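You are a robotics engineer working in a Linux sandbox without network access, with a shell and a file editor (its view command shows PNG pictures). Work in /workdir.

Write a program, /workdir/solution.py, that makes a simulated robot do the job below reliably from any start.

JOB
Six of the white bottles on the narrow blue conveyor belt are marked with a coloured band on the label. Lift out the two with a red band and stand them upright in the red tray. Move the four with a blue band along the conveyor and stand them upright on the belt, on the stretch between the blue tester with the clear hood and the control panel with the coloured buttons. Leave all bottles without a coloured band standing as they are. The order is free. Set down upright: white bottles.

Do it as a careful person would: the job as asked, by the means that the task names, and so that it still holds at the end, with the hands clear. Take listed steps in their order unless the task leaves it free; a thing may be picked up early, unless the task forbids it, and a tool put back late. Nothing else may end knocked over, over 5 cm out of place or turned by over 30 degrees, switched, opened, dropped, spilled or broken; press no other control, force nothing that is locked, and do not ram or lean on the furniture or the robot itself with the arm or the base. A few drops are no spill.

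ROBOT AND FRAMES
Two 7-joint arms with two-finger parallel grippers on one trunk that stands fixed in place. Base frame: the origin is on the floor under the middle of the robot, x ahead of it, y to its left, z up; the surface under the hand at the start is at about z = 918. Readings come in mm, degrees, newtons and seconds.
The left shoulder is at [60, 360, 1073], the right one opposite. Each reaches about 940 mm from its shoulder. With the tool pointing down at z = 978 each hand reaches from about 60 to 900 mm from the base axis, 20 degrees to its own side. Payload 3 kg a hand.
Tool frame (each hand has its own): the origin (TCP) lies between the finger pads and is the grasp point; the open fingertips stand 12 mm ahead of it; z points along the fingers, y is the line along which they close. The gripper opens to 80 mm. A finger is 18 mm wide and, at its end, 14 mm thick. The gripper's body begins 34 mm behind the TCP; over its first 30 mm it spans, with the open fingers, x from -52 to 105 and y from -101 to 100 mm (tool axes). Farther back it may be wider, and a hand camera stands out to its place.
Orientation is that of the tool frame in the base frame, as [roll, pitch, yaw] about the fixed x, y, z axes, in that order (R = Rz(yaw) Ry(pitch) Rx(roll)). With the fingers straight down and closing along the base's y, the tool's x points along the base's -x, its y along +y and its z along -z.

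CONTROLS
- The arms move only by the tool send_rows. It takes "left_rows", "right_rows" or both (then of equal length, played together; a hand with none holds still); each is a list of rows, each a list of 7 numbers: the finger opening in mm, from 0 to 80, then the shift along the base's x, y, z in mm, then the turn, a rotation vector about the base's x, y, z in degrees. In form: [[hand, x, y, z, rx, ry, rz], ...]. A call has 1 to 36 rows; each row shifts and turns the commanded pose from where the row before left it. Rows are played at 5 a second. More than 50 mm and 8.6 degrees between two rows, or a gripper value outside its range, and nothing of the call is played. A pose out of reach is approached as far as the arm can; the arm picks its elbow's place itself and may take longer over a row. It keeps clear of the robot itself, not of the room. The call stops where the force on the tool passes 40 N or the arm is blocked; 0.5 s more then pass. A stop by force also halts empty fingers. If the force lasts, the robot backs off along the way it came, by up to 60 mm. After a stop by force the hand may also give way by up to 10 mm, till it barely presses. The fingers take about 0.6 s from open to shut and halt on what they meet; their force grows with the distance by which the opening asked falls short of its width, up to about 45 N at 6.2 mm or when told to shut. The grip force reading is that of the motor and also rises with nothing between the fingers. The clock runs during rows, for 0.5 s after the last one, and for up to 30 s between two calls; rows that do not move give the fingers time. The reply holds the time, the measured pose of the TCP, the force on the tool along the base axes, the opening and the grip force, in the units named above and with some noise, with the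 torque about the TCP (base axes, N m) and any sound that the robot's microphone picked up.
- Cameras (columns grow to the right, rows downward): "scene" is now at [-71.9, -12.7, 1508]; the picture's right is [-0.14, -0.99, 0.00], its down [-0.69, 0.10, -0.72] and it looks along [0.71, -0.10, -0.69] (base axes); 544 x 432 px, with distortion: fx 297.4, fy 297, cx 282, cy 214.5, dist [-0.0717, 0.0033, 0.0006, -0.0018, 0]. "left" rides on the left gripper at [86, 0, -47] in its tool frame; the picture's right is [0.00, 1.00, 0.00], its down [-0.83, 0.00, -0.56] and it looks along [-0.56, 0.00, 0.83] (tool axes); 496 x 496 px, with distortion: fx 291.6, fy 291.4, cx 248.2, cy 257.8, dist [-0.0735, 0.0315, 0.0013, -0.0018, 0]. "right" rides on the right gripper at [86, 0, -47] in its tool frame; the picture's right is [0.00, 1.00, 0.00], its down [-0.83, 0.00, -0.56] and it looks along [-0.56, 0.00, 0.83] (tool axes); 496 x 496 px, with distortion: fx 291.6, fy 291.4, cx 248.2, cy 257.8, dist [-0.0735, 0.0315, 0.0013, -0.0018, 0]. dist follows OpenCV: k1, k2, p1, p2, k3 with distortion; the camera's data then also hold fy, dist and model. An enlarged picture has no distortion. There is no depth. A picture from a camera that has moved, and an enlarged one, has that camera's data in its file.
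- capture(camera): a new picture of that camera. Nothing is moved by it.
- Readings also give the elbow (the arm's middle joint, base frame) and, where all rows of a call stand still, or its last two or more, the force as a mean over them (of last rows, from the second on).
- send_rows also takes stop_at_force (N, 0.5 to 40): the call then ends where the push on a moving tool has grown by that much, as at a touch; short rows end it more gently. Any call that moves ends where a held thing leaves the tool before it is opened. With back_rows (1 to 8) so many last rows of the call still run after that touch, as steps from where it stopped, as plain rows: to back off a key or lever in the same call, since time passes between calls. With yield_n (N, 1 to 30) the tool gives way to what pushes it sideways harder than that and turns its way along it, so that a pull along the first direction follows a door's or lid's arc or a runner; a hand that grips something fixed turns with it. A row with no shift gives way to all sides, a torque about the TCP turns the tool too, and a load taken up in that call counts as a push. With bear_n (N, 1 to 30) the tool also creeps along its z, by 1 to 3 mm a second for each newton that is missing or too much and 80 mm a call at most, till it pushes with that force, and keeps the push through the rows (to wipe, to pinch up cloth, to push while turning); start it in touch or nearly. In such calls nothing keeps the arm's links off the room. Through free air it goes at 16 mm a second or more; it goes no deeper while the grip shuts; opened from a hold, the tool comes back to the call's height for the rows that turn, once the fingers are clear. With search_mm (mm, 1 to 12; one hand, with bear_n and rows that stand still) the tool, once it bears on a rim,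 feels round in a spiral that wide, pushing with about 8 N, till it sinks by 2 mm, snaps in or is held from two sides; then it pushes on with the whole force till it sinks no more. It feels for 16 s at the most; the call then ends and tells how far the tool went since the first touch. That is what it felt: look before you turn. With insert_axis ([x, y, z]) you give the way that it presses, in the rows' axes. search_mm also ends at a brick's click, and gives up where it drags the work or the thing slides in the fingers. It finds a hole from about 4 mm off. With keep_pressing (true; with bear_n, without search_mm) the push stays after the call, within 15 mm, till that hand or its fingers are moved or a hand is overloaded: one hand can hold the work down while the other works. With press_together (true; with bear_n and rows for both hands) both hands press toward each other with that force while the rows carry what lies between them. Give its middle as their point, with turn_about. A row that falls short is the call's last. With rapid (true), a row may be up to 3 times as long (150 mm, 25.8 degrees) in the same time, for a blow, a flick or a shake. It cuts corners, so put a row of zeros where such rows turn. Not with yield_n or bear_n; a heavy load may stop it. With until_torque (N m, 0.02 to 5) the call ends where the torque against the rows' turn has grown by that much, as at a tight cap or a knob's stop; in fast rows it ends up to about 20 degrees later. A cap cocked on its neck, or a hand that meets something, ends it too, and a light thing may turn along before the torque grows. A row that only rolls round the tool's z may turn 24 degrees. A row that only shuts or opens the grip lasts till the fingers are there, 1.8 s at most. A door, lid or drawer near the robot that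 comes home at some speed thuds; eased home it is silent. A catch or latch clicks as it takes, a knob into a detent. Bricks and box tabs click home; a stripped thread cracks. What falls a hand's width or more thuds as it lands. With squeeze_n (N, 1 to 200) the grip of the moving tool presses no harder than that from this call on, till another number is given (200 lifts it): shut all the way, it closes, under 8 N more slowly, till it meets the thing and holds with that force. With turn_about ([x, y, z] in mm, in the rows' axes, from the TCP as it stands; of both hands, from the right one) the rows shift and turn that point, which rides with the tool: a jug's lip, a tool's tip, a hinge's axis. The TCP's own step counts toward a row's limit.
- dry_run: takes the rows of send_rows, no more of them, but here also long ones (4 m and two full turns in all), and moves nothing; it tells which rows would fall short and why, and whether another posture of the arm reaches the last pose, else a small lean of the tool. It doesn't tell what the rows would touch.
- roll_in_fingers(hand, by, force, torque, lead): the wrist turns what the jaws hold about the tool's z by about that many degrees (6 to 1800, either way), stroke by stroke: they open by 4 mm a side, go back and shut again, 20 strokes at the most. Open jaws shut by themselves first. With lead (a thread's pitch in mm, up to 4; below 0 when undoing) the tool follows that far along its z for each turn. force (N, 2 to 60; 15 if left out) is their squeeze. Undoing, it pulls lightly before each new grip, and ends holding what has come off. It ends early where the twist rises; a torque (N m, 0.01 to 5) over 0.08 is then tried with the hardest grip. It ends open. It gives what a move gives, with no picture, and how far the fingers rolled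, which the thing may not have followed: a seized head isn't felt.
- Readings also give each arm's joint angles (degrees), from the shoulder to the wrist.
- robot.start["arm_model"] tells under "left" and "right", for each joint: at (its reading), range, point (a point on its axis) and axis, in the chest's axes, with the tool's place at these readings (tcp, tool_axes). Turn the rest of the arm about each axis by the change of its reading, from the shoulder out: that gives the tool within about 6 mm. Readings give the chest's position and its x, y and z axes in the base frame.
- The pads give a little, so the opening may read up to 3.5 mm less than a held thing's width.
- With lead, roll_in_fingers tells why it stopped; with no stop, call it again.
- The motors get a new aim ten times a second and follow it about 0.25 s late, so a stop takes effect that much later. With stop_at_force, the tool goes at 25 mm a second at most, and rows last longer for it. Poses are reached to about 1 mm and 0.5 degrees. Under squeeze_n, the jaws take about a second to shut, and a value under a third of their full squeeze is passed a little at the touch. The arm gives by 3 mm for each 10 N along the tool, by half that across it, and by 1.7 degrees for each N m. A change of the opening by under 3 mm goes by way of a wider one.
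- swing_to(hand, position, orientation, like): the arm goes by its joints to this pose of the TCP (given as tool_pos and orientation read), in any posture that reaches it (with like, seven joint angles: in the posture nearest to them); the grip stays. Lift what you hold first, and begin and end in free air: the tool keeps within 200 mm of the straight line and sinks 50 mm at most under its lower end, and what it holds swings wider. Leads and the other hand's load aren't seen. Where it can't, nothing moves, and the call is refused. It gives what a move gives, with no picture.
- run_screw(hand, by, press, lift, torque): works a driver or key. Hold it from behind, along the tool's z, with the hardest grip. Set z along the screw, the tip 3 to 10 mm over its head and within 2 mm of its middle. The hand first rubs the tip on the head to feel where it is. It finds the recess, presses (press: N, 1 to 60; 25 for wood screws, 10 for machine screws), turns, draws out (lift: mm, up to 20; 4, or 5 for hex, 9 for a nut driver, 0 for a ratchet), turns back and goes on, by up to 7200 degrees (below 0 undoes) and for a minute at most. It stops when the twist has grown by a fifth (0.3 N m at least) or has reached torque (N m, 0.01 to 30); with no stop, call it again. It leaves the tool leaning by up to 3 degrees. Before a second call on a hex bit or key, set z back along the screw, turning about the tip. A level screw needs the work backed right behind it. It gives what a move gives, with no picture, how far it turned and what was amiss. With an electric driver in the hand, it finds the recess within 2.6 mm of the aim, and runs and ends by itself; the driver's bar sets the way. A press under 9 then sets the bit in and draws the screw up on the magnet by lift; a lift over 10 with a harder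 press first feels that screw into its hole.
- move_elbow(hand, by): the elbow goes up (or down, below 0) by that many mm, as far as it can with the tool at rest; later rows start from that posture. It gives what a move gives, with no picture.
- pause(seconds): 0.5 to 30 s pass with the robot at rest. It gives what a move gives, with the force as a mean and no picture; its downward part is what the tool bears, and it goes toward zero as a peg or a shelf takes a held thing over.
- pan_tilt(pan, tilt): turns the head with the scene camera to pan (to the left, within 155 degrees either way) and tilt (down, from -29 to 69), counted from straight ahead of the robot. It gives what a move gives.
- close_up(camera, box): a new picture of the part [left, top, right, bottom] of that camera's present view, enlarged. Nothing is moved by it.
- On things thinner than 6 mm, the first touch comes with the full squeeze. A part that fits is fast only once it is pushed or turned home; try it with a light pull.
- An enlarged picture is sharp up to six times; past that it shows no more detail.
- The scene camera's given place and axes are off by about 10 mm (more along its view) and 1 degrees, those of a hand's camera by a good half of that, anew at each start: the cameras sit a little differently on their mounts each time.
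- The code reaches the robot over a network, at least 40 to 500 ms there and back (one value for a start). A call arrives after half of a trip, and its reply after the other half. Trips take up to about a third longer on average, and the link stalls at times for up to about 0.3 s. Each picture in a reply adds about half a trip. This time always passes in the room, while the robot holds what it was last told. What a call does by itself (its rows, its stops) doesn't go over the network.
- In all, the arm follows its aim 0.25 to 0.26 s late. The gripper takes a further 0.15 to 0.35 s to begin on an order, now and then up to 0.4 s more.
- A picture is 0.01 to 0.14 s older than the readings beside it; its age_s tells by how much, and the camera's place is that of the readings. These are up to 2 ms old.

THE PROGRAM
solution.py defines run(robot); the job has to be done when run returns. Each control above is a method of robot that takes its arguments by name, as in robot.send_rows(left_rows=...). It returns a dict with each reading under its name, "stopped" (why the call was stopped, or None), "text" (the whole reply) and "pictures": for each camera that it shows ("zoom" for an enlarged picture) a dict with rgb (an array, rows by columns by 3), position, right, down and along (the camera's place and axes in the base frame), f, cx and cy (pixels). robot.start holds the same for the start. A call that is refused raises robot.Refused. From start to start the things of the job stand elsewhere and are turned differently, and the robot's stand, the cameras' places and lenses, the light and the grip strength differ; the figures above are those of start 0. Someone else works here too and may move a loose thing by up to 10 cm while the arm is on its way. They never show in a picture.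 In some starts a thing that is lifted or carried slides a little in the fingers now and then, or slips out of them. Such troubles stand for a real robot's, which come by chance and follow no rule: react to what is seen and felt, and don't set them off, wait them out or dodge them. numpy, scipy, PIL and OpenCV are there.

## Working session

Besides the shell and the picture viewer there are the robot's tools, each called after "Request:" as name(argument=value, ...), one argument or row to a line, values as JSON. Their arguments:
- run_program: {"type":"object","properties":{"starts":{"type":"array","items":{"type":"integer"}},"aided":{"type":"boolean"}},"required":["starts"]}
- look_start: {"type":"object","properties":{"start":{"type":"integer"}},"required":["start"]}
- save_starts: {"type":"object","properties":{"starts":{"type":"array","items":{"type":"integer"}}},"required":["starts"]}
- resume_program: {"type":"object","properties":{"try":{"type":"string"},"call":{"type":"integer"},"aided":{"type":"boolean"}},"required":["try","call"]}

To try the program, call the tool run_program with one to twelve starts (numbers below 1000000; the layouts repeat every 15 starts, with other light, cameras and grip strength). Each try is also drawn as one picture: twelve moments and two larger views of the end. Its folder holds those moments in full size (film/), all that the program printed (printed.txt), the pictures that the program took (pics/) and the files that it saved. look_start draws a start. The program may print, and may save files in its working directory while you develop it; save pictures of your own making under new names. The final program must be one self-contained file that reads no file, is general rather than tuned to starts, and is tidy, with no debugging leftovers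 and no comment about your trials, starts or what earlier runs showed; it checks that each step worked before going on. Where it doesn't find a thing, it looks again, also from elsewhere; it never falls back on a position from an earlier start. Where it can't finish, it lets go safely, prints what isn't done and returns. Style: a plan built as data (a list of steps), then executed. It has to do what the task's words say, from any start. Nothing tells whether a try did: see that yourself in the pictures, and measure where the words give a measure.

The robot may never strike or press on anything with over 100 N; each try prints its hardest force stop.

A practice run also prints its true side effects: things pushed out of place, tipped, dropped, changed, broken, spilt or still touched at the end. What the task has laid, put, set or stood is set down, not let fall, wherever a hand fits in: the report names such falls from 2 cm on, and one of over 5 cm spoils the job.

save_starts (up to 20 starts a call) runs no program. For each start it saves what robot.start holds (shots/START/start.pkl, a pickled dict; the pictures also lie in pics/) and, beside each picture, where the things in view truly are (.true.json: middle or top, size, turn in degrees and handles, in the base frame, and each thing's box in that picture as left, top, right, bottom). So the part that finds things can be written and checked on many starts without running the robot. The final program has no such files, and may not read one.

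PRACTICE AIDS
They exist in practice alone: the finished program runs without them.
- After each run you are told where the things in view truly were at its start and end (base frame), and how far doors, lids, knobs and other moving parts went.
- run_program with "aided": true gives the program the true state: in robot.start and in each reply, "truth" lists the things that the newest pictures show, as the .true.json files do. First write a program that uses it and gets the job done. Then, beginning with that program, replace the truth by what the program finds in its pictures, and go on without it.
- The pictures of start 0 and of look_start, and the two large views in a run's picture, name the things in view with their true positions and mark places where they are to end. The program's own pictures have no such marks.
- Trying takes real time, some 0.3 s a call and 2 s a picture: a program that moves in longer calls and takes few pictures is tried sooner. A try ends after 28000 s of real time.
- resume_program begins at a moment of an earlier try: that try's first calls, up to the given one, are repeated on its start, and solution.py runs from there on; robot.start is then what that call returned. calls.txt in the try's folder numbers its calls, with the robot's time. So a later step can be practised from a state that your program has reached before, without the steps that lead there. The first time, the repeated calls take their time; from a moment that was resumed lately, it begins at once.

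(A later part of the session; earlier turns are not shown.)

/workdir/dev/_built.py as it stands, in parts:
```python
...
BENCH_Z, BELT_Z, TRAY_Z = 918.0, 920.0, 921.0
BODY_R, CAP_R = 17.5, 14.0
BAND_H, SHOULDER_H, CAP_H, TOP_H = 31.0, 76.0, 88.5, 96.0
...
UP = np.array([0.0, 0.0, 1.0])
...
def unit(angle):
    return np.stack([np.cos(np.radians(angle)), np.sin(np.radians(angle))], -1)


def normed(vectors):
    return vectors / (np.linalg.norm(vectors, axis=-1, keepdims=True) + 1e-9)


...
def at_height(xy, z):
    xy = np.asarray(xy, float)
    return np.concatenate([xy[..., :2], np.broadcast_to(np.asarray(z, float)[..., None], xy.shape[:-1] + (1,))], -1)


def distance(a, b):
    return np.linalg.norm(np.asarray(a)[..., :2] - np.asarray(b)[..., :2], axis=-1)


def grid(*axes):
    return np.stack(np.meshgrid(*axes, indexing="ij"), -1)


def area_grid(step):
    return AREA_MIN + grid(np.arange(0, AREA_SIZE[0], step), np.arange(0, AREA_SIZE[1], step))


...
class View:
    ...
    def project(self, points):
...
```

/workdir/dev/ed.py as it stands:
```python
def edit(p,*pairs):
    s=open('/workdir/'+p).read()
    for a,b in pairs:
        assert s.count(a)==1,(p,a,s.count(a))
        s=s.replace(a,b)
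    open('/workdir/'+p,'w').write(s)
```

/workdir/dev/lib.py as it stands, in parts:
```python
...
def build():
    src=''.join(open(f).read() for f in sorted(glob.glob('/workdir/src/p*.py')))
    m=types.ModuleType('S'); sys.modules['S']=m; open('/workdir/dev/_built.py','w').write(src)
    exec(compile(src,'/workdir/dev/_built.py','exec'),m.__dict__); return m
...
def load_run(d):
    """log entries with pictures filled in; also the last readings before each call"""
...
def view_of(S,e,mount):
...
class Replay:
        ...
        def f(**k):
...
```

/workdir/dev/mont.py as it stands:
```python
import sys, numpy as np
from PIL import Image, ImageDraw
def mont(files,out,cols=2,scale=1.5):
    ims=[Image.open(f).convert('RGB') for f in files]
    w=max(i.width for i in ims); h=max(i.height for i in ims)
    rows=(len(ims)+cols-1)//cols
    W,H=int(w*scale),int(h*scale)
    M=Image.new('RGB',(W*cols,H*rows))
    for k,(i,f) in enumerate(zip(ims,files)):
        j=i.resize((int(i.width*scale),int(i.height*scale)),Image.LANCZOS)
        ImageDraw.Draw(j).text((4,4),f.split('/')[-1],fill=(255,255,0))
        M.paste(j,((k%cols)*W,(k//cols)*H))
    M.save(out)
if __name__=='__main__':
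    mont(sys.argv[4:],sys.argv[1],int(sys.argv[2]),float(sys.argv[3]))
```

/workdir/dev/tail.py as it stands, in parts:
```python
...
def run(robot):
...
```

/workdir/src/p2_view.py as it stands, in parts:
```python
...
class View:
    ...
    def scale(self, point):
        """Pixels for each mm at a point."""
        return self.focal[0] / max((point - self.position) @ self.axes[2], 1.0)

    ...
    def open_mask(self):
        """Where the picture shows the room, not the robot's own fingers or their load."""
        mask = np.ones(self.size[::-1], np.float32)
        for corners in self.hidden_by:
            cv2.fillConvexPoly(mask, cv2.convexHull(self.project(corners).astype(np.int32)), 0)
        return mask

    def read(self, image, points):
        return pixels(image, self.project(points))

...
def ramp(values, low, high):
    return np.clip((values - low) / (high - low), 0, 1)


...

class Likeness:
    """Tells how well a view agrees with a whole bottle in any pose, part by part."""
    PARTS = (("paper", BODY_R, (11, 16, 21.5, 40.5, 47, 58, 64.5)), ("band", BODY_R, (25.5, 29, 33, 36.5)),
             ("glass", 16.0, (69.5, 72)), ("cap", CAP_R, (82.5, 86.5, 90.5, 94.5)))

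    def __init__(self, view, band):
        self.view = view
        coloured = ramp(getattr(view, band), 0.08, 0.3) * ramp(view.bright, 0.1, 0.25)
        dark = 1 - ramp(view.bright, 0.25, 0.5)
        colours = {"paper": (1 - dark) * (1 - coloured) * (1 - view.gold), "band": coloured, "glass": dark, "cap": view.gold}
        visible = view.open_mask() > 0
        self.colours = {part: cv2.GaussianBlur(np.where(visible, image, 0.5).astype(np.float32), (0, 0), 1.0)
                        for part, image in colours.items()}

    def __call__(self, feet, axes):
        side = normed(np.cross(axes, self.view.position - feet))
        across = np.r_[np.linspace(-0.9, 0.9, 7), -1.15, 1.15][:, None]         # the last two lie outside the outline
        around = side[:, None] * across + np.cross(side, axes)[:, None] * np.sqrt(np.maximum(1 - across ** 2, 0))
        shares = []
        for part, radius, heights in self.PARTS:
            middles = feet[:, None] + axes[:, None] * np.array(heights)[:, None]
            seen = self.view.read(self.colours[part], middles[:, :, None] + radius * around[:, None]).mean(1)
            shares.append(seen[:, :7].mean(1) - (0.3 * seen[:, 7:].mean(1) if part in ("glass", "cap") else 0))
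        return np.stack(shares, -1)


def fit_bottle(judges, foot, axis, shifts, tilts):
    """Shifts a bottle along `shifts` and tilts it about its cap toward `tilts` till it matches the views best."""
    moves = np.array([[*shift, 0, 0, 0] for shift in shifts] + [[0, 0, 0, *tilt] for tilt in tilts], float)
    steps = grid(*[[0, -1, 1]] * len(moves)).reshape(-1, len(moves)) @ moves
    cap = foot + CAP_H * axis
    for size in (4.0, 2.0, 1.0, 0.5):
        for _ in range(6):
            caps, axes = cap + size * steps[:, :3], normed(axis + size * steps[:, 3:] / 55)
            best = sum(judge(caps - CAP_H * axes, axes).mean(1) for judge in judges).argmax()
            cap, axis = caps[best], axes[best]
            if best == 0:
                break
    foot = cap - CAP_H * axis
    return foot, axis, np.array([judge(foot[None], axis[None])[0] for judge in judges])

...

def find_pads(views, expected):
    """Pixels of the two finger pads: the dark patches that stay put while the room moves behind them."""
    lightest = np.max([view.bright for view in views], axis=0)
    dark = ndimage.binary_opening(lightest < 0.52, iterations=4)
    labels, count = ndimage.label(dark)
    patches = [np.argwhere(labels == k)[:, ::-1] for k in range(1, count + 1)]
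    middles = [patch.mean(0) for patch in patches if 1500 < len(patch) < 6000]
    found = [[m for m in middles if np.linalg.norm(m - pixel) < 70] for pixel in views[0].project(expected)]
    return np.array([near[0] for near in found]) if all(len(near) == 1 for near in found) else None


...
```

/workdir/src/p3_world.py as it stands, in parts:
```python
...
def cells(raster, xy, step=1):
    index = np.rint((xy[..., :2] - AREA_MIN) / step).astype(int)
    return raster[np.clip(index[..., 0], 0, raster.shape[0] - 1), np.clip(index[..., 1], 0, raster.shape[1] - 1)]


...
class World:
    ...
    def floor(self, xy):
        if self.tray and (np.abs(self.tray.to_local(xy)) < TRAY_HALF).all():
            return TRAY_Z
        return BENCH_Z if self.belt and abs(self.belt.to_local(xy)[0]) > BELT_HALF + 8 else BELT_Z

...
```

```bash
cd /workdir && cat > dev/t11.py <<'E'
# true pose of the held bottle at each hand picture of aided runs
import sys; sys.path.insert(0,'dev')
from lib import *
from scipy.spatial.transform import Rotation as R
def held_truth(e,hand):
    T=e['reply'].get('truth'); last=e['last']
    if not T: return None
    things=T['things'] if isinstance(T,dict) else T
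    p=np.array(last[hand+'_tool_pos'])
    bs=[t for t in things if t['name'].endswith('bottle')]
    cs=[t for t in things if t['name']=='gold cap']
    if not bs: return None
    b=min(bs,key=lambda t:np.linalg.norm(np.array(t['centre'])-p+[0,0,45]))
    c=min(cs,key=lambda t:np.linalg.norm(np.array(t['centre'])-p)) if cs else None
    return b,c
if __name__=='__main__':
  for d in sys.argv[1:]:
    L=load_run(d)
    for n,e in enumerate(L,1):
        if e['name']=='capture' and e['args']['camera']!='scene':
            h=e['args']['camera']; last=e['last']
            if 20<last[h+'_grip_width']<31:
                r=held_truth(e,h)
                if r is None: print(n,'none'); continue
                b,c=r; p=np.array(last[h+'_tool_pos'])
                if abs(b['centre'][2]-p[2]+43)>4 or n<45: print(d[-7:],n,h,'mid-tcp',np.array(b['centre'])-p,'cap-tcp',c and np.array(c['centre'])-p,last[h+'_grip_width'],p, b if n<45 and d.endswith('47') else '')
E
python3 dev/t11.py runs/014_start{47,50,51,52}; for s in 47 51 52; do echo == $s; grep -v "pick_up\|let_go\|MAP" runs/014_start$s/printed.txt | grep -v "grip_h=\(8\|9\)" | head -16 | cut -c1-200; done
```

```text
start47 44 right mid-tcp [ -0.3   0.2 -41.4] cap-tcp [-0.3  0.2  0.6] 27.5 [ 679.3 -292.2 1021.4] {'name': 'sample bottle', 'centre': [679.0, -292.0, 980.0], 'size': [35.0, 35.0, 93.0], 'yaw': 7.0, 'tilt': 0, 'foot_top_z': [934.0, 1027.0]}
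start47 121 right mid-tcp [-22.9  18.2 -53.7] cap-tcp [ -7.9   6.2 -16.7] 26.9 [ 717.9 -291.2 1021.7] 
start47 237 left mid-tcp [  4.1  -2.2 -56. ] cap-tcp [  0.1   0.8 -14. ] 27.2 [ 581.9  147.2 1022. ] 
start47 240 left mid-tcp [  3.8  -3.3 -56.5] cap-tcp [ -0.2  -0.3 -14.5] 27.2 [ 619.2   10.3 1023.5] 
start50 43 right mid-tcp [  0.    0.2 -40.7] cap-tcp [0.  0.2 1.3] 27.9 [ 731.  -344.2 1022.7] 
start51 44 right mid-tcp [ -0.4   0.3 -43.6] cap-tcp [-0.4  0.3 -1.6] 27.5 [ 604.4 -156.3 1058.6] 
start52 44 right mid-tcp [ -0.7   0.  -43.1] cap-tcp [-0.7  0.  -1.1] 27.8 [ 733.7 -193.  1025.1] 
start52 99 right mid-tcp [  0.9  -0.4 -57.7] cap-tcp [  0.9  -0.4 -15.7] 27.1 [ 724.1 -116.6 1022.7] 
start52 102 right mid-tcp [-13.5  10.8 -54. ] cap-tcp [ -0.5   0.8 -16. ] 26.8 [ 769.5 -261.8 1023. ] 
== 47
  #32 t=65.5 bring blue@[713.4, -65.8]
  #51 t=93.6 bring red@[720.5, -0.8]
      #62 load unclear
      #65 load unclear
  #69 t=123.0 bring blue@[719.3, 43.7]
  #87 t=150.4 bring blue@[719.8, 133.8]
      #121 load unclear
bring: the bottle does not stand where it was set
  #125 t=213.4 free_hands
  #125 t=213.4 search blue
  #128 t=221.3 find_fallen blue [713.0, -285.0, 938.0]
  #135 t=238.7 stand_up fallen blue mid=[712.1, -283.2, 937.5] head=-35 up=0.00
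  #146 t=259.9 search blue
  #148 t=262.8 find_fallen blue [561.0, -119.0, 936.0]
  #152 t=268.9 stand_up fallen blue mid=[559.1, -118.1, 935.5] head=-17 up=0.00
  #164 t=292.7 search blue
== 51
  #32 t=62.7 bring red@[712.1, -29.8]
  #49 t=87.7 bring blue@[771.9, -58.0]
      #61 load unclear
  #68 t=111.5 bring blue@[771.3, 43.5]
  #86 t=139.6 bring blue@[769.3, 133.1]
      #116 load unclear
  #123 t=200.3 bring red@[770.1, 179.0]
      #156 load unclear
  #164 t=264.8 bring blue@[769.8, 268.8]
      #196 stop: stopped in row 8 (right hand): the held thing left the tool; the commanded pose is now the measured one | [712.8, -58.7, 1023.2] w=0.0 F=[0.6, 0.3, -0.6]
bring: right arm stopped in row 8 (right hand): the held thing left the tool; the commanded pose is now the measured one
  #196 t=318.6 free_hands
  #198 t=321.7 search blue
  #201 t=330.8 find_fallen blue [698.0, 11.0, 936.0]
  #207 t=350.5 stand_up fallen blue mid=[697.5, 13.2, 935.5] head=-109 up=0.00
      #208 left hand would fall short: row 15, 16, 17, 18, 19, 20, 21, 22, 23, 24 (row 15: the arm would meet the other arm; short by 42.0 mm and 4.0 degrees; another posture of the arm reaches the la
== 52
  #32 t=66.4 bring blue@[776.0, -3.8]
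  #51 t=92.0 bring red@[710.1, 98.9]
  #72 t=122.2 bring blue@[770.6, 143.8]
      #99 load grip_h=112.4 off=-13.5 tilt=5.1 w=27.1
      #102 load grip_h=105.3 off=-19.7 tilt=33.5 w=26.8
bring: the bottle does not stand where it was set
  #106 t=171.5 free_hands
  #106 t=171.5 search blue
  #109 t=179.8 find_fallen blue [809.0, -255.0, 936.0]
  #122 t=215.9 find_fallen blue [808.0, -254.0, 936.0]
  #138 t=249.6 find_fallen blue [808.0, -254.0, 936.0]
search: a bottle with a blue band is missing
  #157 t=287.0 free_hands
  #157 t=287.0 search blue
  #159 t=291.2 find_fallen blue [808.0, -255.0, 936.0]
  #167 t=302.6 find_fallen blue [808.0, -254.0, 936.0]
```

```bash
cd /workdir && python3 - <<'E'
import sys; sys.path.insert(0,'dev')
from lib import *; import subprocess
fs=[]
for d,ns in [('014_start47',[62,65,121,237]),('014_start51',[61,116,156,262]),('014_start52',[99,102,307]),('013_start46',[64])]:
    L=load_run('runs/'+d); fs+=[L[n-1]['file']+'.png' for n in ns]
subprocess.run(['python3','dev/mont.py','dev/a.png','4','0.9',*fs])
fs=[]
for d,a,b in [('014_start52',106,116),('013_start49',158,168)]:
    L=load_run('runs/'+d); fs+=[e['file']+'.png' for e in L[a:b] if e['file']][:4]
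subprocess.run(['python3','dev/mont.py','dev/b.png','4','0.9',*fs])
E
```

```text
(no output)
```

View /workdir/dev/a.png

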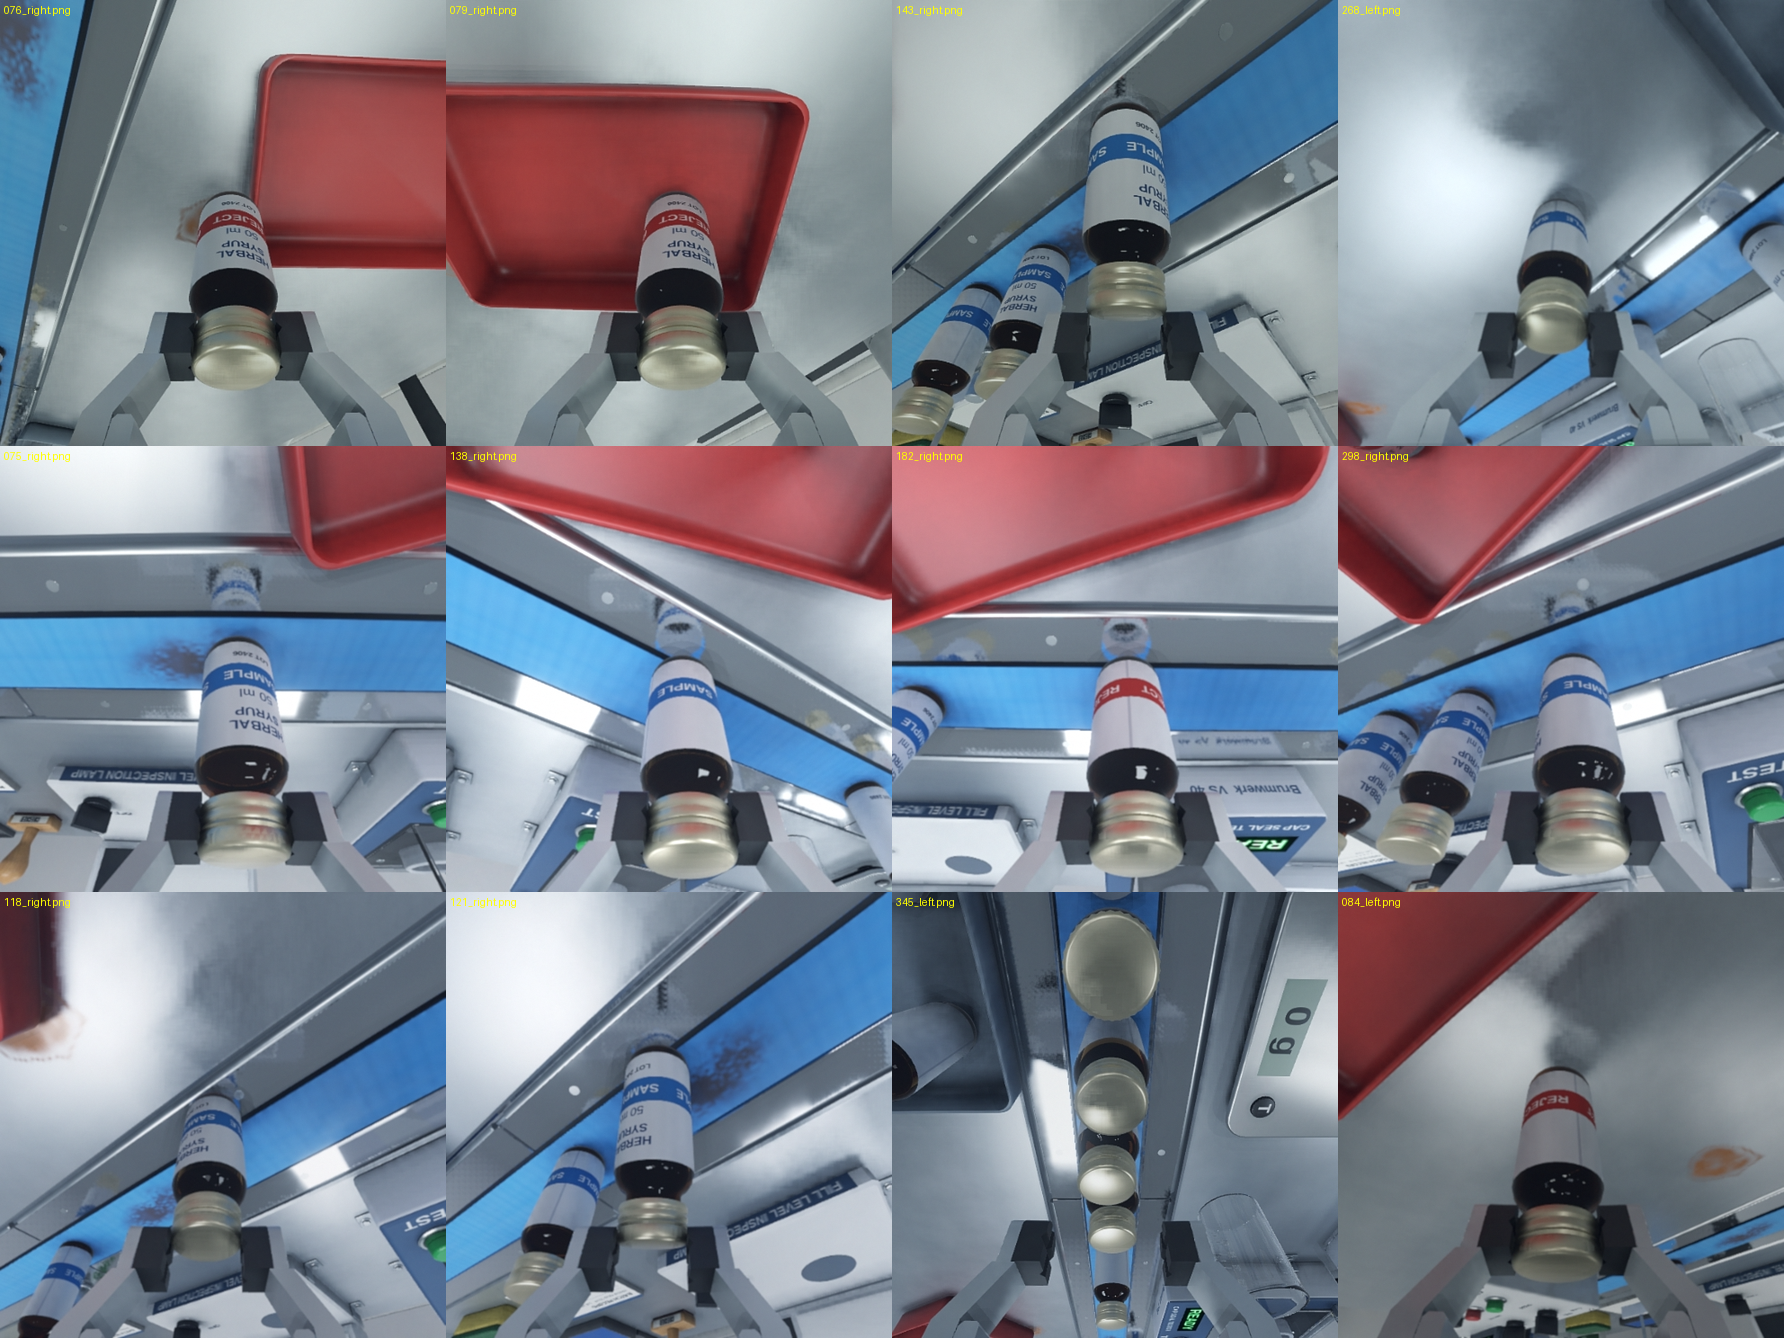

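View /workdir/dev/b.png

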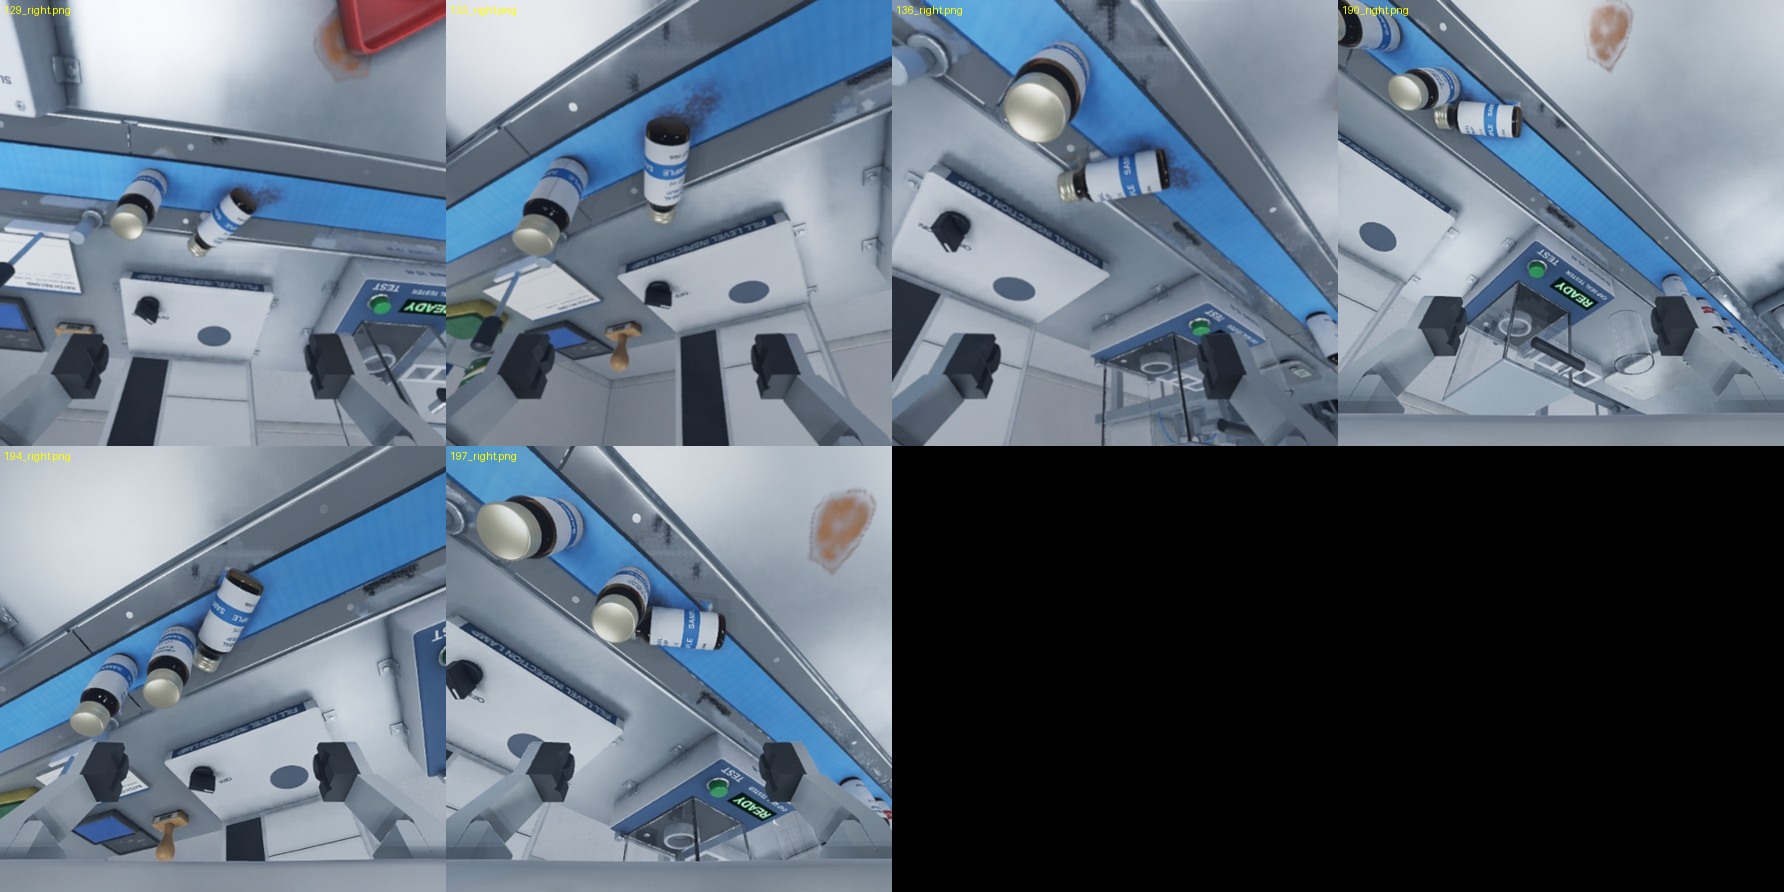

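```bash
cd /workdir && cat >> dev/lib.py <<'E'

def mounts_of(d):
    import ast
    line=[l for l in open(d+'/printed.txt') if l.startswith('MAP mounts')][0][11:]
    a,b=line.split(']] '); a=ast.literal_eval(a+']]')
    return dict(left=np.array(a[0]),right=np.array(a[1]),scene=np.array(ast.literal_eval(b)))
E
cat > dev/t12.py <<'E'
import sys; sys.path.insert(0,'dev')
from lib import *; S=build(); import cv2
from t11 import held_truth
out=[]
for d,n in [('014_start50',80),('014_start51',61),('014_start47',121),('014_start52',102)]:
    d='runs/'+d; L=load_run(d); e=L[n-1]; h=e['args']['camera']; v=view_of(S,e,mounts_of(d)[h])
    b,c=held_truth(e,h); print(b,c)
    cap=np.array(c['centre']); ax=S.normed(cap-np.array(b['centre'])); foot=cap-88.5*ax
    K=3; im=cv2.resize(v.rgb,None,fx=K,fy=K,interpolation=cv2.INTER_CUBIC)
    u=S.normed(np.cross(ax,[1,0,0])); w=np.cross(ax,u); t=np.radians(np.arange(0,360,6))[:,None]
    for r,hh in [(17.5,7),(17.5,24),(17.5,38),(17.5,67),(16,72),(13.5,76),(14,81),(14,95)]:
        for p in v.project(foot+ax*hh+r*(u*np.cos(t)+w*np.sin(t))): cv2.circle(im,tuple(np.rint((p+.5)*K-.5).astype(int)),1,(0,255,0),-1)
    m=(v.project(foot+ax*55)*K).astype(int); out.append(cv2.getRectSubPix(im,(440,900),(int(m[0]),int(m[1]))))
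cv2.imwrite('dev/a.png',np.hstack(out)[...,::-1])
E
python3 dev/t12.py
```

```text
{'name': 'sample bottle', 'centre': [729.0, -264.0, 979.0], 'size': [35.0, 35.0, 93.0], 'yaw': -113.0, 'tilt': 1, 'foot_top_z': [933.0, 1026.0]} {'name': 'gold cap', 'centre': [729.0, -264.0, 1021.0], 'size': [28.0, 28.0, 15.0], 'yaw': -113.0, 'tilt': 1, 'foot_top_z': [1014.0, 1029.0]}
{'name': 'sample bottle', 'centre': [761.0, -296.0, 980.0], 'size': [35.0, 35.0, 93.0], 'yaw': -112.0, 'tilt': 0, 'foot_top_z': [934.0, 1027.0]} {'name': 'gold cap', 'centre': [761.0, -296.0, 1022.0], 'size': [28.0, 28.0, 15.0], 'yaw': -112.0, 'tilt': 0, 'foot_top_z': [1015.0, 1030.0]}
{'name': 'sample bottle', 'centre': [695.0, -273.0, 968.0], 'size': [35.0, 35.0, 93.0], 'yaw': -169.0, 'tilt': 27, 'foot_top_z': [915.0, 1020.0]} {'name': 'gold cap', 'centre': [710.0, -285.0, 1005.0], 'size': [28.0, 28.0, 15.0], 'yaw': -169.0, 'tilt': 27, 'foot_top_z': [989.0, 1021.0]}
{'name': 'sample bottle', 'centre': [756.0, -251.0, 969.0], 'size': [35.0, 35.0, 93.0], 'yaw': -90.0, 'tilt': 24, 'foot_top_z': [916.0, 1021.0]} {'name': 'gold cap', 'centre': [769.0, -261.0, 1007.0], 'size': [28.0, 28.0, 15.0], 'yaw': -90.0, 'tilt': 23, 'foot_top_z': [992.0, 1022.0]}
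```

View /workdir/dev/a.png

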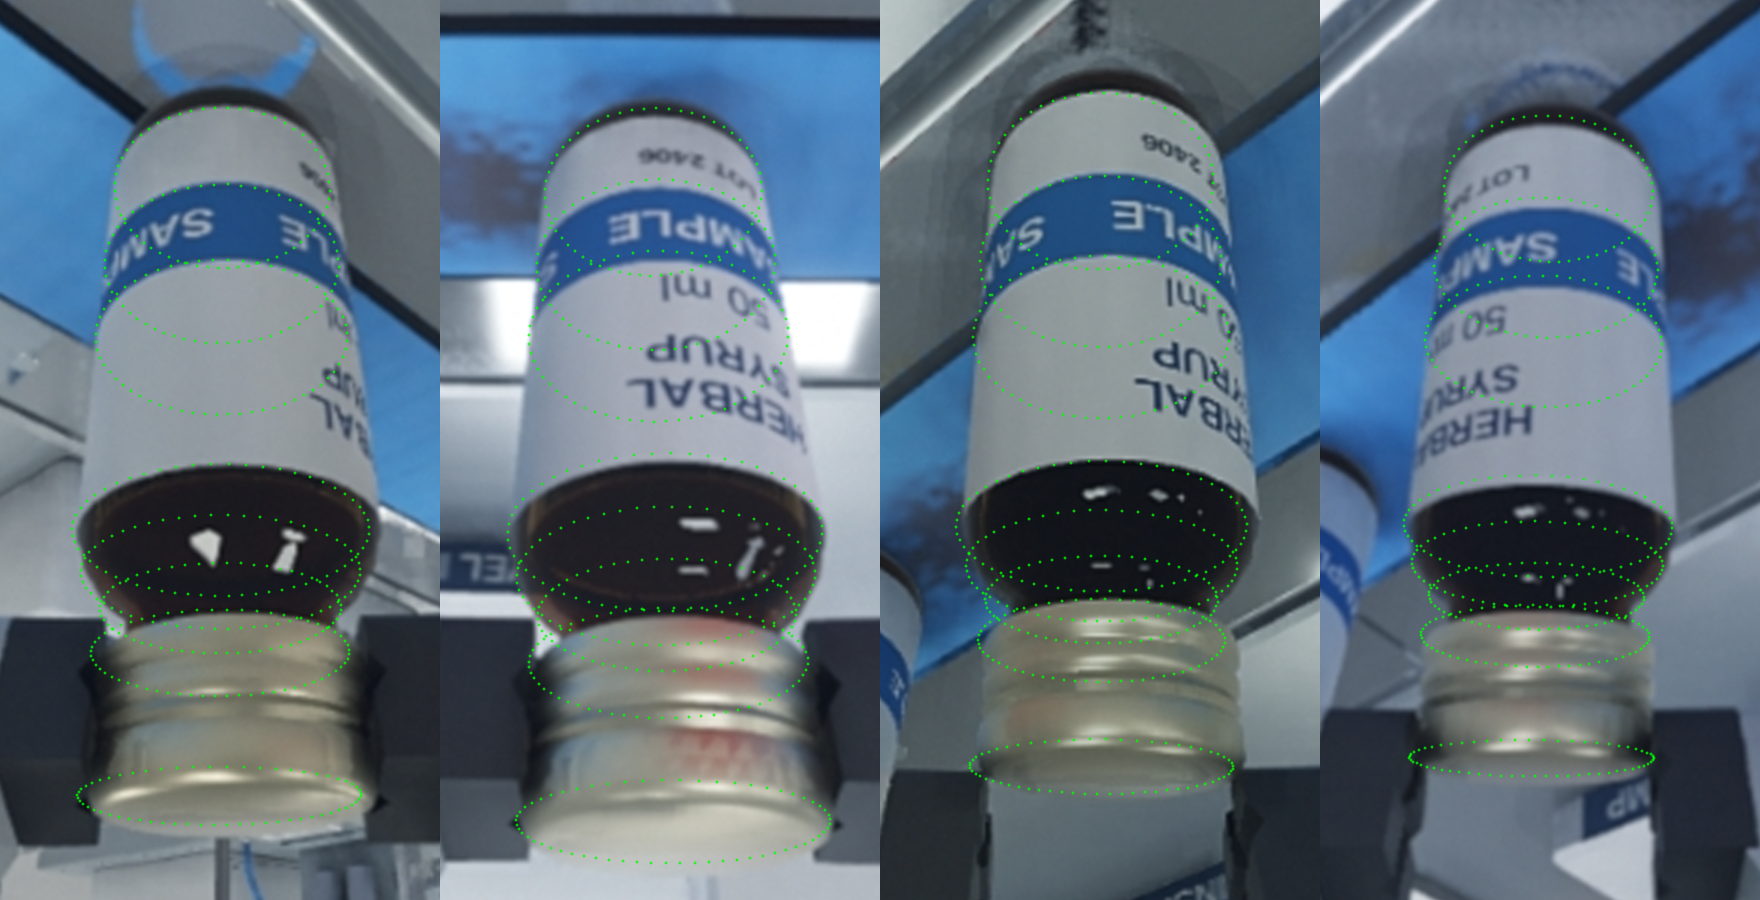

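```bash
cd /workdir && cp -r src dev/src_v2 && python3 - <<'E'
import re
s=open('src/p2_view.py').read()
a=s.index('class Likeness:'); b=s.index('def find_pads(')
new='''class Likeness:
    """Tells how well a view agrees with a whole bottle in any pose, part by part."""
    PARTS = (("paper", BODY_R, (8, 13, 19, 23.2, 38.8, 42, 52, 62, 66.2)), ("band", BODY_R, (24.8, 26.5, 35.5, 37.2)),
             ("glass", 17.0, (67.8, 69.5)), ("cap", CAP_R - 0.5, (82.5, 86.5, 90.5, 94.5)))
    INSIDE, OUTSIDE = np.array([-0.95, -0.7, -0.35, 0, 0.35, 0.7, 0.95]), np.array([-1.07, 1.07])

    def __init__(self, view, band):
        self.view = view
        light = ramp(view.bright * np.exp(np.maximum(view.red, 0)), 0.3, 0.55)
        coloured = ramp(getattr(view, band), 0.08, 0.3) * light
        colours = {"paper": light * (1 - coloured) * (1 - view.gold), "band": coloured, "glass": 1 - light,
                   "cap": np.maximum(view.gold, 0.4 * light)}
        visible = view.open_mask() > 0
        self.colours = {part: cv2.GaussianBlur(np.where(visible, image, 0.4).astype(np.float32), (0, 0), 1.0)
                        for part, image in colours.items()}

    def __call__(self, feet, axes):
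        side = normed(np.cross(axes, self.view.position - feet))
        across = np.r_[self.INSIDE, self.OUTSIDE][:, None]
        around = side[:, None] * across + np.cross(side, axes)[:, None] * np.sqrt(np.maximum(1 - across ** 2, 0))
        shares = []
        for part, radius, heights in self.PARTS:
            middles = feet[:, None] + axes[:, None] * np.array(heights)[:, None]
            seen = self.view.read(self.colours[part], middles[:, :, None] + radius * around[:, None]).mean(1)
            shares.append(seen[:, :-2].mean(1) - (0.3 * seen[:, -2:].mean(1) if part in ("glass", "cap") else 0))
        return np.stack(shares, -1)


def fit_bottle(judges, foot, axis, shifts, tilts, toll=lambda caps: 0):
    """Shifts a bottle along `shifts` and tilts it about its cap toward `tilts` till it matches the views best."""
    moves = np.array([[*shift, 0, 0, 0] for shift in shifts] + [[0, 0, 0, *tilt] for tilt in tilts], float)
    steps = grid(*[[0, -1, 1]] * len(moves)).reshape(-1, len(moves)) @ moves
    cap = foot + CAP_H * axis
    for size in (4.0, 2.0, 1.0, 0.5):
        for _ in range(6):
            caps, axes = cap + size * steps[:, :3], normed(axis + size * steps[:, 3:] / 55)
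            best = (sum(judge(caps - CAP_H * axes, axes).mean(1) for judge in judges) - toll(caps)).argmax()
            cap, axis = caps[best], axes[best]
            if best == 0:
                break
    foot = cap - CAP_H * axis
    return foot, axis, np.array([judge(foot[None], axis[None])[0] for judge in judges])


def find_hanging(view, band, grip, yaw):
    """Foot, axis and fit of a bottle that hangs by its cap at `grip`; it may have slid down and swung."""
    judge, flat = Likeness(view, band), at_height(unit(np.array([yaw, yaw + 90])), 0.0)
    tried = grid(np.arange(0, 21, 2.5), np.arange(-0.8, 0.81, 0.08), np.arange(-0.4, 0.41, 0.08)).reshape(-1, 3)
    axes = normed(UP + tried[:, 1:] @ flat)
    feet = grip - UP * tried[:, :1] - CAP_H * axes
    fits = [fit_bottle([judge], feet[k], axes[k], [UP, *flat], flat, lambda caps: (distance(caps, grip) / 45) ** 2)
            for k in np.argsort(-judge(feet, axes).mean(1))[:2]]
    foot, axis, shares = max(fits, key=lambda fit: fit[2].mean())
    return foot, axis, shares[0]


def guess_lying(judge, floor):
    """Rough feet and axes of bottles that may lie in a view: a coloured band, paper round it, then glass."""
    view, places = judge.view, at_height(area_grid(4), BELT_Z + 2 * BODY_R - 2)
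    plan = {part: ndimage.uniform_filter(view.read(image, places), 2) for part, image in judge.colours.items()}
    bands = places[(plan["band"] > 0.4) & (distance(places, view.position) < 420)]
    axes = at_height(unit(np.arange(0, 360, 10)), 0.0)

    def share(part, heights):
        probes = bands[:, None, None] + axes[:, None] * (np.array(heights) - BAND_H)[:, None]
        return cells(plan[part], probes, 4)

    scores = share("paper", (15, 47, 58)).min(-1) * share("glass", (70, 74)).max(-1) * (0.5 + share("cap", (86, 92)).max(-1))
    guesses = []
    for k in np.argsort(-scores.max(1, initial=0))[:150]:
        if scores[k].max() > 0.15 and all(distance(bands[k], other) > 22 for other, _ in guesses):
            guesses.append((bands[k], axes[scores[k].argmax()]))
    return [(at_height(band - BAND_H * axis, floor(band) + BODY_R), axis) for band, axis in guesses[:8]]


def find_lying(views, band, known, floor):
    """Foot and axis of a lying bottle with this band, or None. `known` are bands that are accounted for."""
    judges, found = [Likeness(view, band) for view in views], []
    for judge in judges[-2:]:
        view = judge.view
        for foot, axis in guess_lying(judge, floor):
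            middle = view.project(foot + BAND_H * axis)
            if any(np.linalg.norm(middle - view.project(other)) < 14 * view.scale(other) for other in known):
                continue
            foot, axis, shares = fit_bottle(judges, foot, axis, np.eye(3)[:2], [np.cross(UP, axis)])
            if len(views) > 1 and shares.mean() > 0.45:
                propped = fit_bottle(judges, foot, axis, np.eye(3), [np.cross(UP, axis), UP])
                if propped[2].mean() > shares.mean() + 0.04 and propped[0][2] + max(propped[1][2], 0) * CAP_H > foot[2] + 6:
                    foot, axis, shares = propped
            DEBUG.append((foot, axis, shares))
            clear = np.sort(np.minimum(shares.mean(1), shares[:, :2].min(1)))[-2:].min()
            if clear > 0.55 and abs(axis[2]) < 0.7:
                found.append((clear, foot, axis))
    return max(found, key=lambda fit: fit[0])[1:] if found else None


DEBUG = []


'''
open('src/p2_view.py','w').write(s[:a]+new+s[b:])
E
cat > dev/t13.py <<'E'
import sys,time; sys.path.insert(0,'dev')
from lib import *; S=build(); import cv2
from t11 import held_truth
rows=[]
for d in sys.argv[1:]:
    L=load_run(d); M=mounts_of(d)
    for n,e in enumerate(L,1):
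        if e['name']=='capture' and e['args']['camera']!='scene':
            h=e['args']['camera']; last=e['last']
            if not 20<last[h+'_grip_width']<31: continue
            v=view_of(S,e,M[h]); p=v.arm.pose; r=held_truth(e,h)
            t0=time.time()
            bands=['red' if r[0]['name'][0]=='r' else 'blue'] if r else ['red','blue']
            foot,ax,sh=max((S.find_hanging(v,b,p.position,p.yaw) for b in bands),key=lambda f:f[2].mean())
            F=S.at_height(S.unit(np.array([p.yaw,p.yaw+90])),0.0)
            def desc(foot,ax):
                c=foot+88.5*ax-p.position; return np.r_[-c[2],F@c,np.degrees(np.arcsin(F@ax))]
            est=desc(foot,ax); tr=np.zeros(5)
            if r and r[1]:
                cap=np.array(r[1]['centre']); a=S.normed(cap-np.array(r[0]['centre']))
                if r[0]['tilt']<1: a=S.UP
                tr=desc(cap-88.5*a,a)
            if tr[0]<5 and est[0]<7: rows.append(np.r_[est-tr,sh])
            if tr[0]>5 or np.abs(est-tr).max()>4.5 or sh.mean()<0.6: print(d[-7:],n,h,'est',est.round(1),'true',tr.round(1),sh,'lean %.0f t=%.2f'%(p.lean,time.time()-t0))
rows=np.array(rows); print(len(rows)); print('mean',rows.mean(0)); print('sd  ',rows.std(0)); print('min ',rows.min(0)); print('max ',rows.max(0))
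E
python3 dev/t13.py runs/014_start{47,50,51,52} runs/013_start{45,46,47,48,49}
```

```text
start47 121 right est [21.5 -7.5  1.5 29.9 -0.5] true [ 16.7 -10.    0.1  27.4  -0.5] [0.94 0.82 0.86 0.63] lean 0 t=0.25
start47 180 right est [ 5.5  4.  -0.  43.  -7.9] true [ 0.9 -0.8  0.1  0.   0. ] [0.58 0.87 0.71 0.61] lean 0 t=0.21
start47 197 left est [ 4.5  4.  -0.   2.1  0.1] true [-0.1  0.1 -0.3  0.   0. ] [0.89 0.76 0.87 0.6 ] lean 0 t=0.12
start47 216 right est [6.  6.5 3.  3.6 2.2] true [1.2 0.5 0.2 0.  0. ] [0.86 0.85 0.8  0.56] lean 0 t=0.27
start47 237 left est [17.   2.   0.5 -5.1 -1.6] true [14.  -0.6  0.6 -6.5 -1.8] [0.93 0.33 0.87 0.66] lean -0 t=0.13
start47 240 left est [16.   2.5 -0.  -4.6 -2.5] true [14.5  0.1 -0.3 -6.5 -1.8] [0.91 0.35 0.89 0.64] lean 0 t=0.13
start50 46 right est [ 1.5  1.5 -0.5 42.   2.4] true [-0.9  0.1 -0.7  0.   0. ] [0.72 0.74 0.64 0.57] lean 0 t=0.22
start50 137 left est [4.5 4.  0.5 2.1 0.5] true [-0.2  0.3  0.8  0.   0. ] [0.88 0.77 0.86 0.58] lean -0 t=0.23
start51 44 right est [ 4.   4.5  0.5  1.6 -0.4] true [ 1.6 -0.4  0.3  0.   0. ] [0.77 0.93 0.88 0.55] lean 0 t=0.15
start51 64 right est [ 3.   4.5  1.   2.1 -0.4] true [-0.  -1.8  0.3  0.   0. ] [0.94 0.74 0.82 0.46] lean 8 t=0.16
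start51 116 right est [ 3.   5.  -0.   2.1 -0.5] true [-0.5 -1.2  0.2  0.   0. ] [0.92 0.77 0.76 0.47] lean 0 t=0.23
start51 119 right est [ 3.5  5.5 -0.   2.1  0. ] true [ 0.1 -0.7  0.2  0.   0. ] [0.92 0.73 0.78 0.56] lean -0 t=0.25
start51 136 left est [ 5.5  4.  -0.   1.6  0. ] true [ 0.5  0.9 -0.6  0.   0. ] [0.88 0.83 0.88 0.56] lean -0 t=0.24
start51 139 left est [5.5 4.  0.5 2.1 0. ] true [ 0.8 -0.3  0.1  0.   0. ] [0.88 0.83 0.9  0.54] lean -0 t=0.26
start51 156 right est [ 4.   6.   0.5  2.6 -0.4] true [-0.1 -0.1 -0.1  0.   0. ] [0.88 0.82 0.8  0.48] lean -0 t=0.23
start51 159 right est [ 3.   5.   0.5  1.7 -0.5] true [-0.1 -0.1  0.4  0.   0. ] [0.79 0.92 0.84 0.58] lean -0 t=0.26
start51 259 right est [3.  3.  1.  2.1 0.1] true [ 0.4 -1.7  0.   0.   0. ] [0.94 0.67 0.86 0.48] lean -0 t=0.19
start51 262 right est [3.5 4.5 1.5 3.1 2. ] true [ 0.4 -0.9 -0.2  0.   0. ] [0.87 0.68 0.78 0.51] lean 0 t=0.17
start52 47 right est [ 2.5  3.5  0.   1.6 -0.4] true [ 0.4 -1.4 -0.2  0.   0. ] [0.95 0.65 0.91 0.5 ] lean 15 t=0.13
start52 99 right est [19.   5.   0.5  1.6 -0.4] true [15.7  1.   0.2  0.   0. ] [0.91 0.52 0.89 0.59] lean 0 t=0.16
start52 102 right est [19.5  3.5  0.5 25.6 -0.1] true [16.  -0.9  0.3 23.3  0.1] [0.95 0.81 0.91 0.57] lean 1 t=0.15
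start52 276 right est [4.  4.5 0.5 1.6 0.5] true [ 0.8 -0.3 -0.1  0.   0. ] [0.93 0.57 0.8  0.55] lean -0 t=0.21
start52 279 right est [3.5 4.5 0.5 1.6 0. ] true [-0.  -0.1  0.5  0.   0. ] [0.91 0.59 0.84 0.53] lean -0 t=0.24
start45 45 right est [ 5.   3.5 -0.   2.1 -0.5] true [0. 0. 0. 0. 0.] [0.85 0.83 0.88 0.58] lean -0 t=0.41
start45 64 right est [5.  3.  0.5 1.  0.5] true [0. 0. 0. 0. 0.] [0.91 0.5  0.86 0.53] lean 0 t=0.36
start45 67 right est [ 6.5  5.   0.  42.1 -3.8] true [0. 0. 0. 0. 0.] [0.53 0.95 0.7  0.61] lean 0 t=0.41
start45 104 left est [ 3.   4.5  0.5  1.  -0.5] true [0. 0. 0. 0. 0.] [0.94 0.58 0.85 0.56] lean 0 t=0.44
start45 123 right est [ 5.   5.  -0.5 42.  -4.4] true [0. 0. 0. 0. 0.] [0.55 0.9  0.71 0.62] lean 0 t=0.36
start45 174 left est [5.  3.5 0.  2.1 0. ] true [0. 0. 0. 0. 0.] [0.87 0.87 0.93 0.55] lean 0 t=0.43
start45 177 left est [5.5 4.  0.  2.1 0. ] true [0. 0. 0. 0. 0.] [0.72 0.93 0.93 0.6 ] lean 0 t=0.44
start46 48 right est [2.5 5.  0.5 2.1 0. ] true [0. 0. 0. 0. 0.] [0.91 0.76 0.85 0.52] lean 8 t=0.56
start47 81 right est [ 14.    2.    1.  -10.3  -6.4] true [0. 0. 0. 0. 0.] [0.71 0.38 0.96 0.58] lean 8 t=0.50
start47 84 right est [ 10.5   3.5   0.   13.1 -13.6] true [0. 0. 0. 0. 0.] [0.39 0.94 0.81 0.67] lean 8 t=0.42
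start47 103 right est [15.5  3.5  1.   1.6  0. ] true [0. 0. 0. 0. 0.] [0.94 0.59 0.93 0.61] lean 21 t=0.50
start47 106 right est [15.5  3.5  1.   1.6  0.1] true [0. 0. 0. 0. 0.] [0.88 0.64 0.93 0.62] lean 21 t=0.42
start47 145 right est [ 4.5  5.  -0.   2.6  0. ] true [0. 0. 0. 0. 0.] [0.86 0.85 0.72 0.53] lean -0 t=0.42
start47 189 right est [ 6.   5.5  1.  41.9  5.4] true [0. 0. 0. 0. 0.] [0.59 0.84 0.74 0.62] lean -0 t=0.46
start48 44 right est [6.  5.  0.5 2.1 0.4] true [0. 0. 0. 0. 0.] [0.92 0.66 0.71 0.53] lean -0 t=0.43
start48 47 right est [4.5 4.  1.  1.6 1. ] true [0. 0. 0. 0. 0.] [0.9  0.71 0.78 0.46] lean -1 t=0.31
start48 104 right est [5.5 6.  2.  2.6 1.6] true [0. 0. 0. 0. 0.] [0.88 0.72 0.83 0.52] lean 0 t=0.49
start48 140 right est [5.5 5.5 2.  2.1 1.6] true [0. 0. 0. 0. 0.] [0.93 0.65 0.81 0.55] lean 0 t=0.45
start49 48 right est [ 2.5 -0.   3.  37.  -0. ] true [0. 0. 0. 0. 0.] [0.73 0.7  0.57 0.5 ] lean 8 t=0.44
start49 64 left est [ 4.   5.  -0.5  1.6 -1. ] true [0. 0. 0. 0. 0.] [0.85 0.91 0.89 0.56] lean 8 t=0.47
start49 67 left est [ 5.   6.5 -1.   2.6 -0.5] true [0. 0. 0. 0. 0.] [0.7  0.95 0.89 0.6 ] lean 8 t=0.49
start49 103 right est [ 5.   4.5 -0.   1.6  0.5] true [0. 0. 0. 0. 0.] [0.9  0.61 0.76 0.58] lean 0 t=0.41
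start49 140 right est [20.5 -5.  -0.5  5.9 -3.5] true [0. 0. 0. 0. 0.] [0.86 0.43 0.94 0.57] lean -0 t=0.50
start49 143 right est [23.  -5.  -0.  34.3 -3.1] true [0. 0. 0. 0. 0.] [0.81 0.58 0.87 0.6 ] lean -0 t=0.40
start49 263 left est [ 6.   6.  -0.   2.1  1. ] true [0. 0. 0. 0. 0.] [0.87 0.83 0.86 0.56] lean -0 t=0.41
start49 266 left est [ 4.5  4.5 -0.5  1.  -0.5] true [0. 0. 0. 0. 0.] [0.78 0.91 0.83 0.59] lean 0 t=0.42
133
mean [3.49 3.59 0.34 3.45 0.11 0.87 0.71 0.84 0.55]
sd   [1.11 1.18 0.7  8.26 1.21 0.09 0.14 0.06 0.05]
min  [-0.6  -0.   -1.   -0.   -7.93  0.53  0.41  0.57  0.42]
max  [ 6.5   6.5   3.   43.    5.4   0.95  0.96  0.96  0.65]
```

```bash
cd /workdir && python3 - <<'E'
import sys; sys.path.insert(0,'dev')
from ed import edit
edit('src/p2_view.py',
('''(("paper", BODY_R, (8, 13, 19, 23.2, 38.8, 42, 52, 62, 66.2)), ("band", BODY_R, (24.8, 26.5, 35.5, 37.2)),
             ("glass", 17.0, (67.8, 69.5)),''','''(("paper", BODY_R, (8, 12, 16, 20, 23.2)), ("band", BODY_R, (24.8, 26.5, 35.5, 37.2)),
             ("paper", BODY_R, (38.8, 42, 45, 48, 52, 56, 61, 66.2)), ("glass", 16.5, (67.8, 69.5)),'''),
("np.exp(np.maximum(view.red, 0))","np.exp(np.maximum(np.maximum(view.red, view.blue), 0))"),
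("shares[:, :2].min(1)","shares[:, :3].min(1)"))
E
sed -i 's/np.abs(est-tr).max()>4.5/np.abs(est-tr).max()>5/' dev/t13.py; python3 dev/t13.py runs/014_start{47,50,51,52} runs/013_start{45,46,47,48,49}
```

```text
start47 121 right est [21.5 -7.5  2.  30.   0. ] true [ 16.7 -10.    0.1  27.4  -0.5] [0.92 0.83 0.97 0.82 0.64] lean 0 t=0.23
start47 237 left est [15.5  0.5  0.5 -5.7 -2. ] true [14.  -0.6  0.6 -6.5 -1.8] [0.95 0.42 0.97 0.91 0.65] lean -0 t=0.26
start47 240 left est [14.5  1.  -0.  -5.2 -2. ] true [14.5  0.1 -0.3 -6.5 -1.8] [0.96 0.41 0.94 0.93 0.63] lean 0 t=0.25
start52 99 right est [17.   3.   0.5  0.5 -0.5] true [15.7  1.   0.2  0.   0. ] [0.88 0.65 0.94 0.92 0.59] lean 0 t=0.23
start52 102 right est [18.   2.   1.  24.1  0.5] true [16.  -0.9  0.3 23.3  0.1] [0.94 0.88 0.97 0.93 0.57] lean 1 t=0.23
start47 81 right est [ 13.   -0.5   0.5 -12.1  -7.3] true [0. 0. 0. 0. 0.] [0.8  0.56 0.83 0.96 0.54] lean 8 t=0.48
start47 84 right est [ 12.    1.5  -0.  -10.   -9.5] true [0. 0. 0. 0. 0.] [1.   0.   0.9  0.95 0.6 ] lean 8 t=0.51
start47 103 right est [14.   1.   1.   0.   0.1] true [0. 0. 0. 0. 0.] [0.93 0.76 0.96 0.93 0.61] lean 21 t=0.45
start47 106 right est [14.5  1.5  1.  -0.   0.1] true [0. 0. 0. 0. 0.] [0.84 0.85 0.96 0.94 0.6 ] lean 21 t=0.53
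start49 67 left est [ 4.   5.  -1.   1.6 -0.5] true [0. 0. 0. 0. 0.] [0.53 0.96 0.87 0.89 0.59] lean 8 t=0.39
start49 140 right est [18.5 -5.  -0.5  7.3 -3.2] true [0. 0. 0. 0. 0.] [0.96 0.38 0.88 0.96 0.59] lean -0 t=0.57
start49 143 right est [24.  -4.   1.  35.7 -1.1] true [0. 0. 0. 0. 0.] [0.93 0.5  0.88 0.84 0.61] lean -0 t=0.55
133
mean [2.11 1.92 0.27 0.77 0.09 0.86 0.75 0.95 0.86 0.54]
sd   [0.97 1.12 0.62 0.59 0.6  0.12 0.1  0.03 0.04 0.04]
min  [-0.2  -0.   -1.   -0.12 -1.04  0.28  0.57  0.79  0.74  0.42]
max  [5.   5.   2.5  3.12 2.09 0.96 0.96 0.99 0.97 0.64]
```

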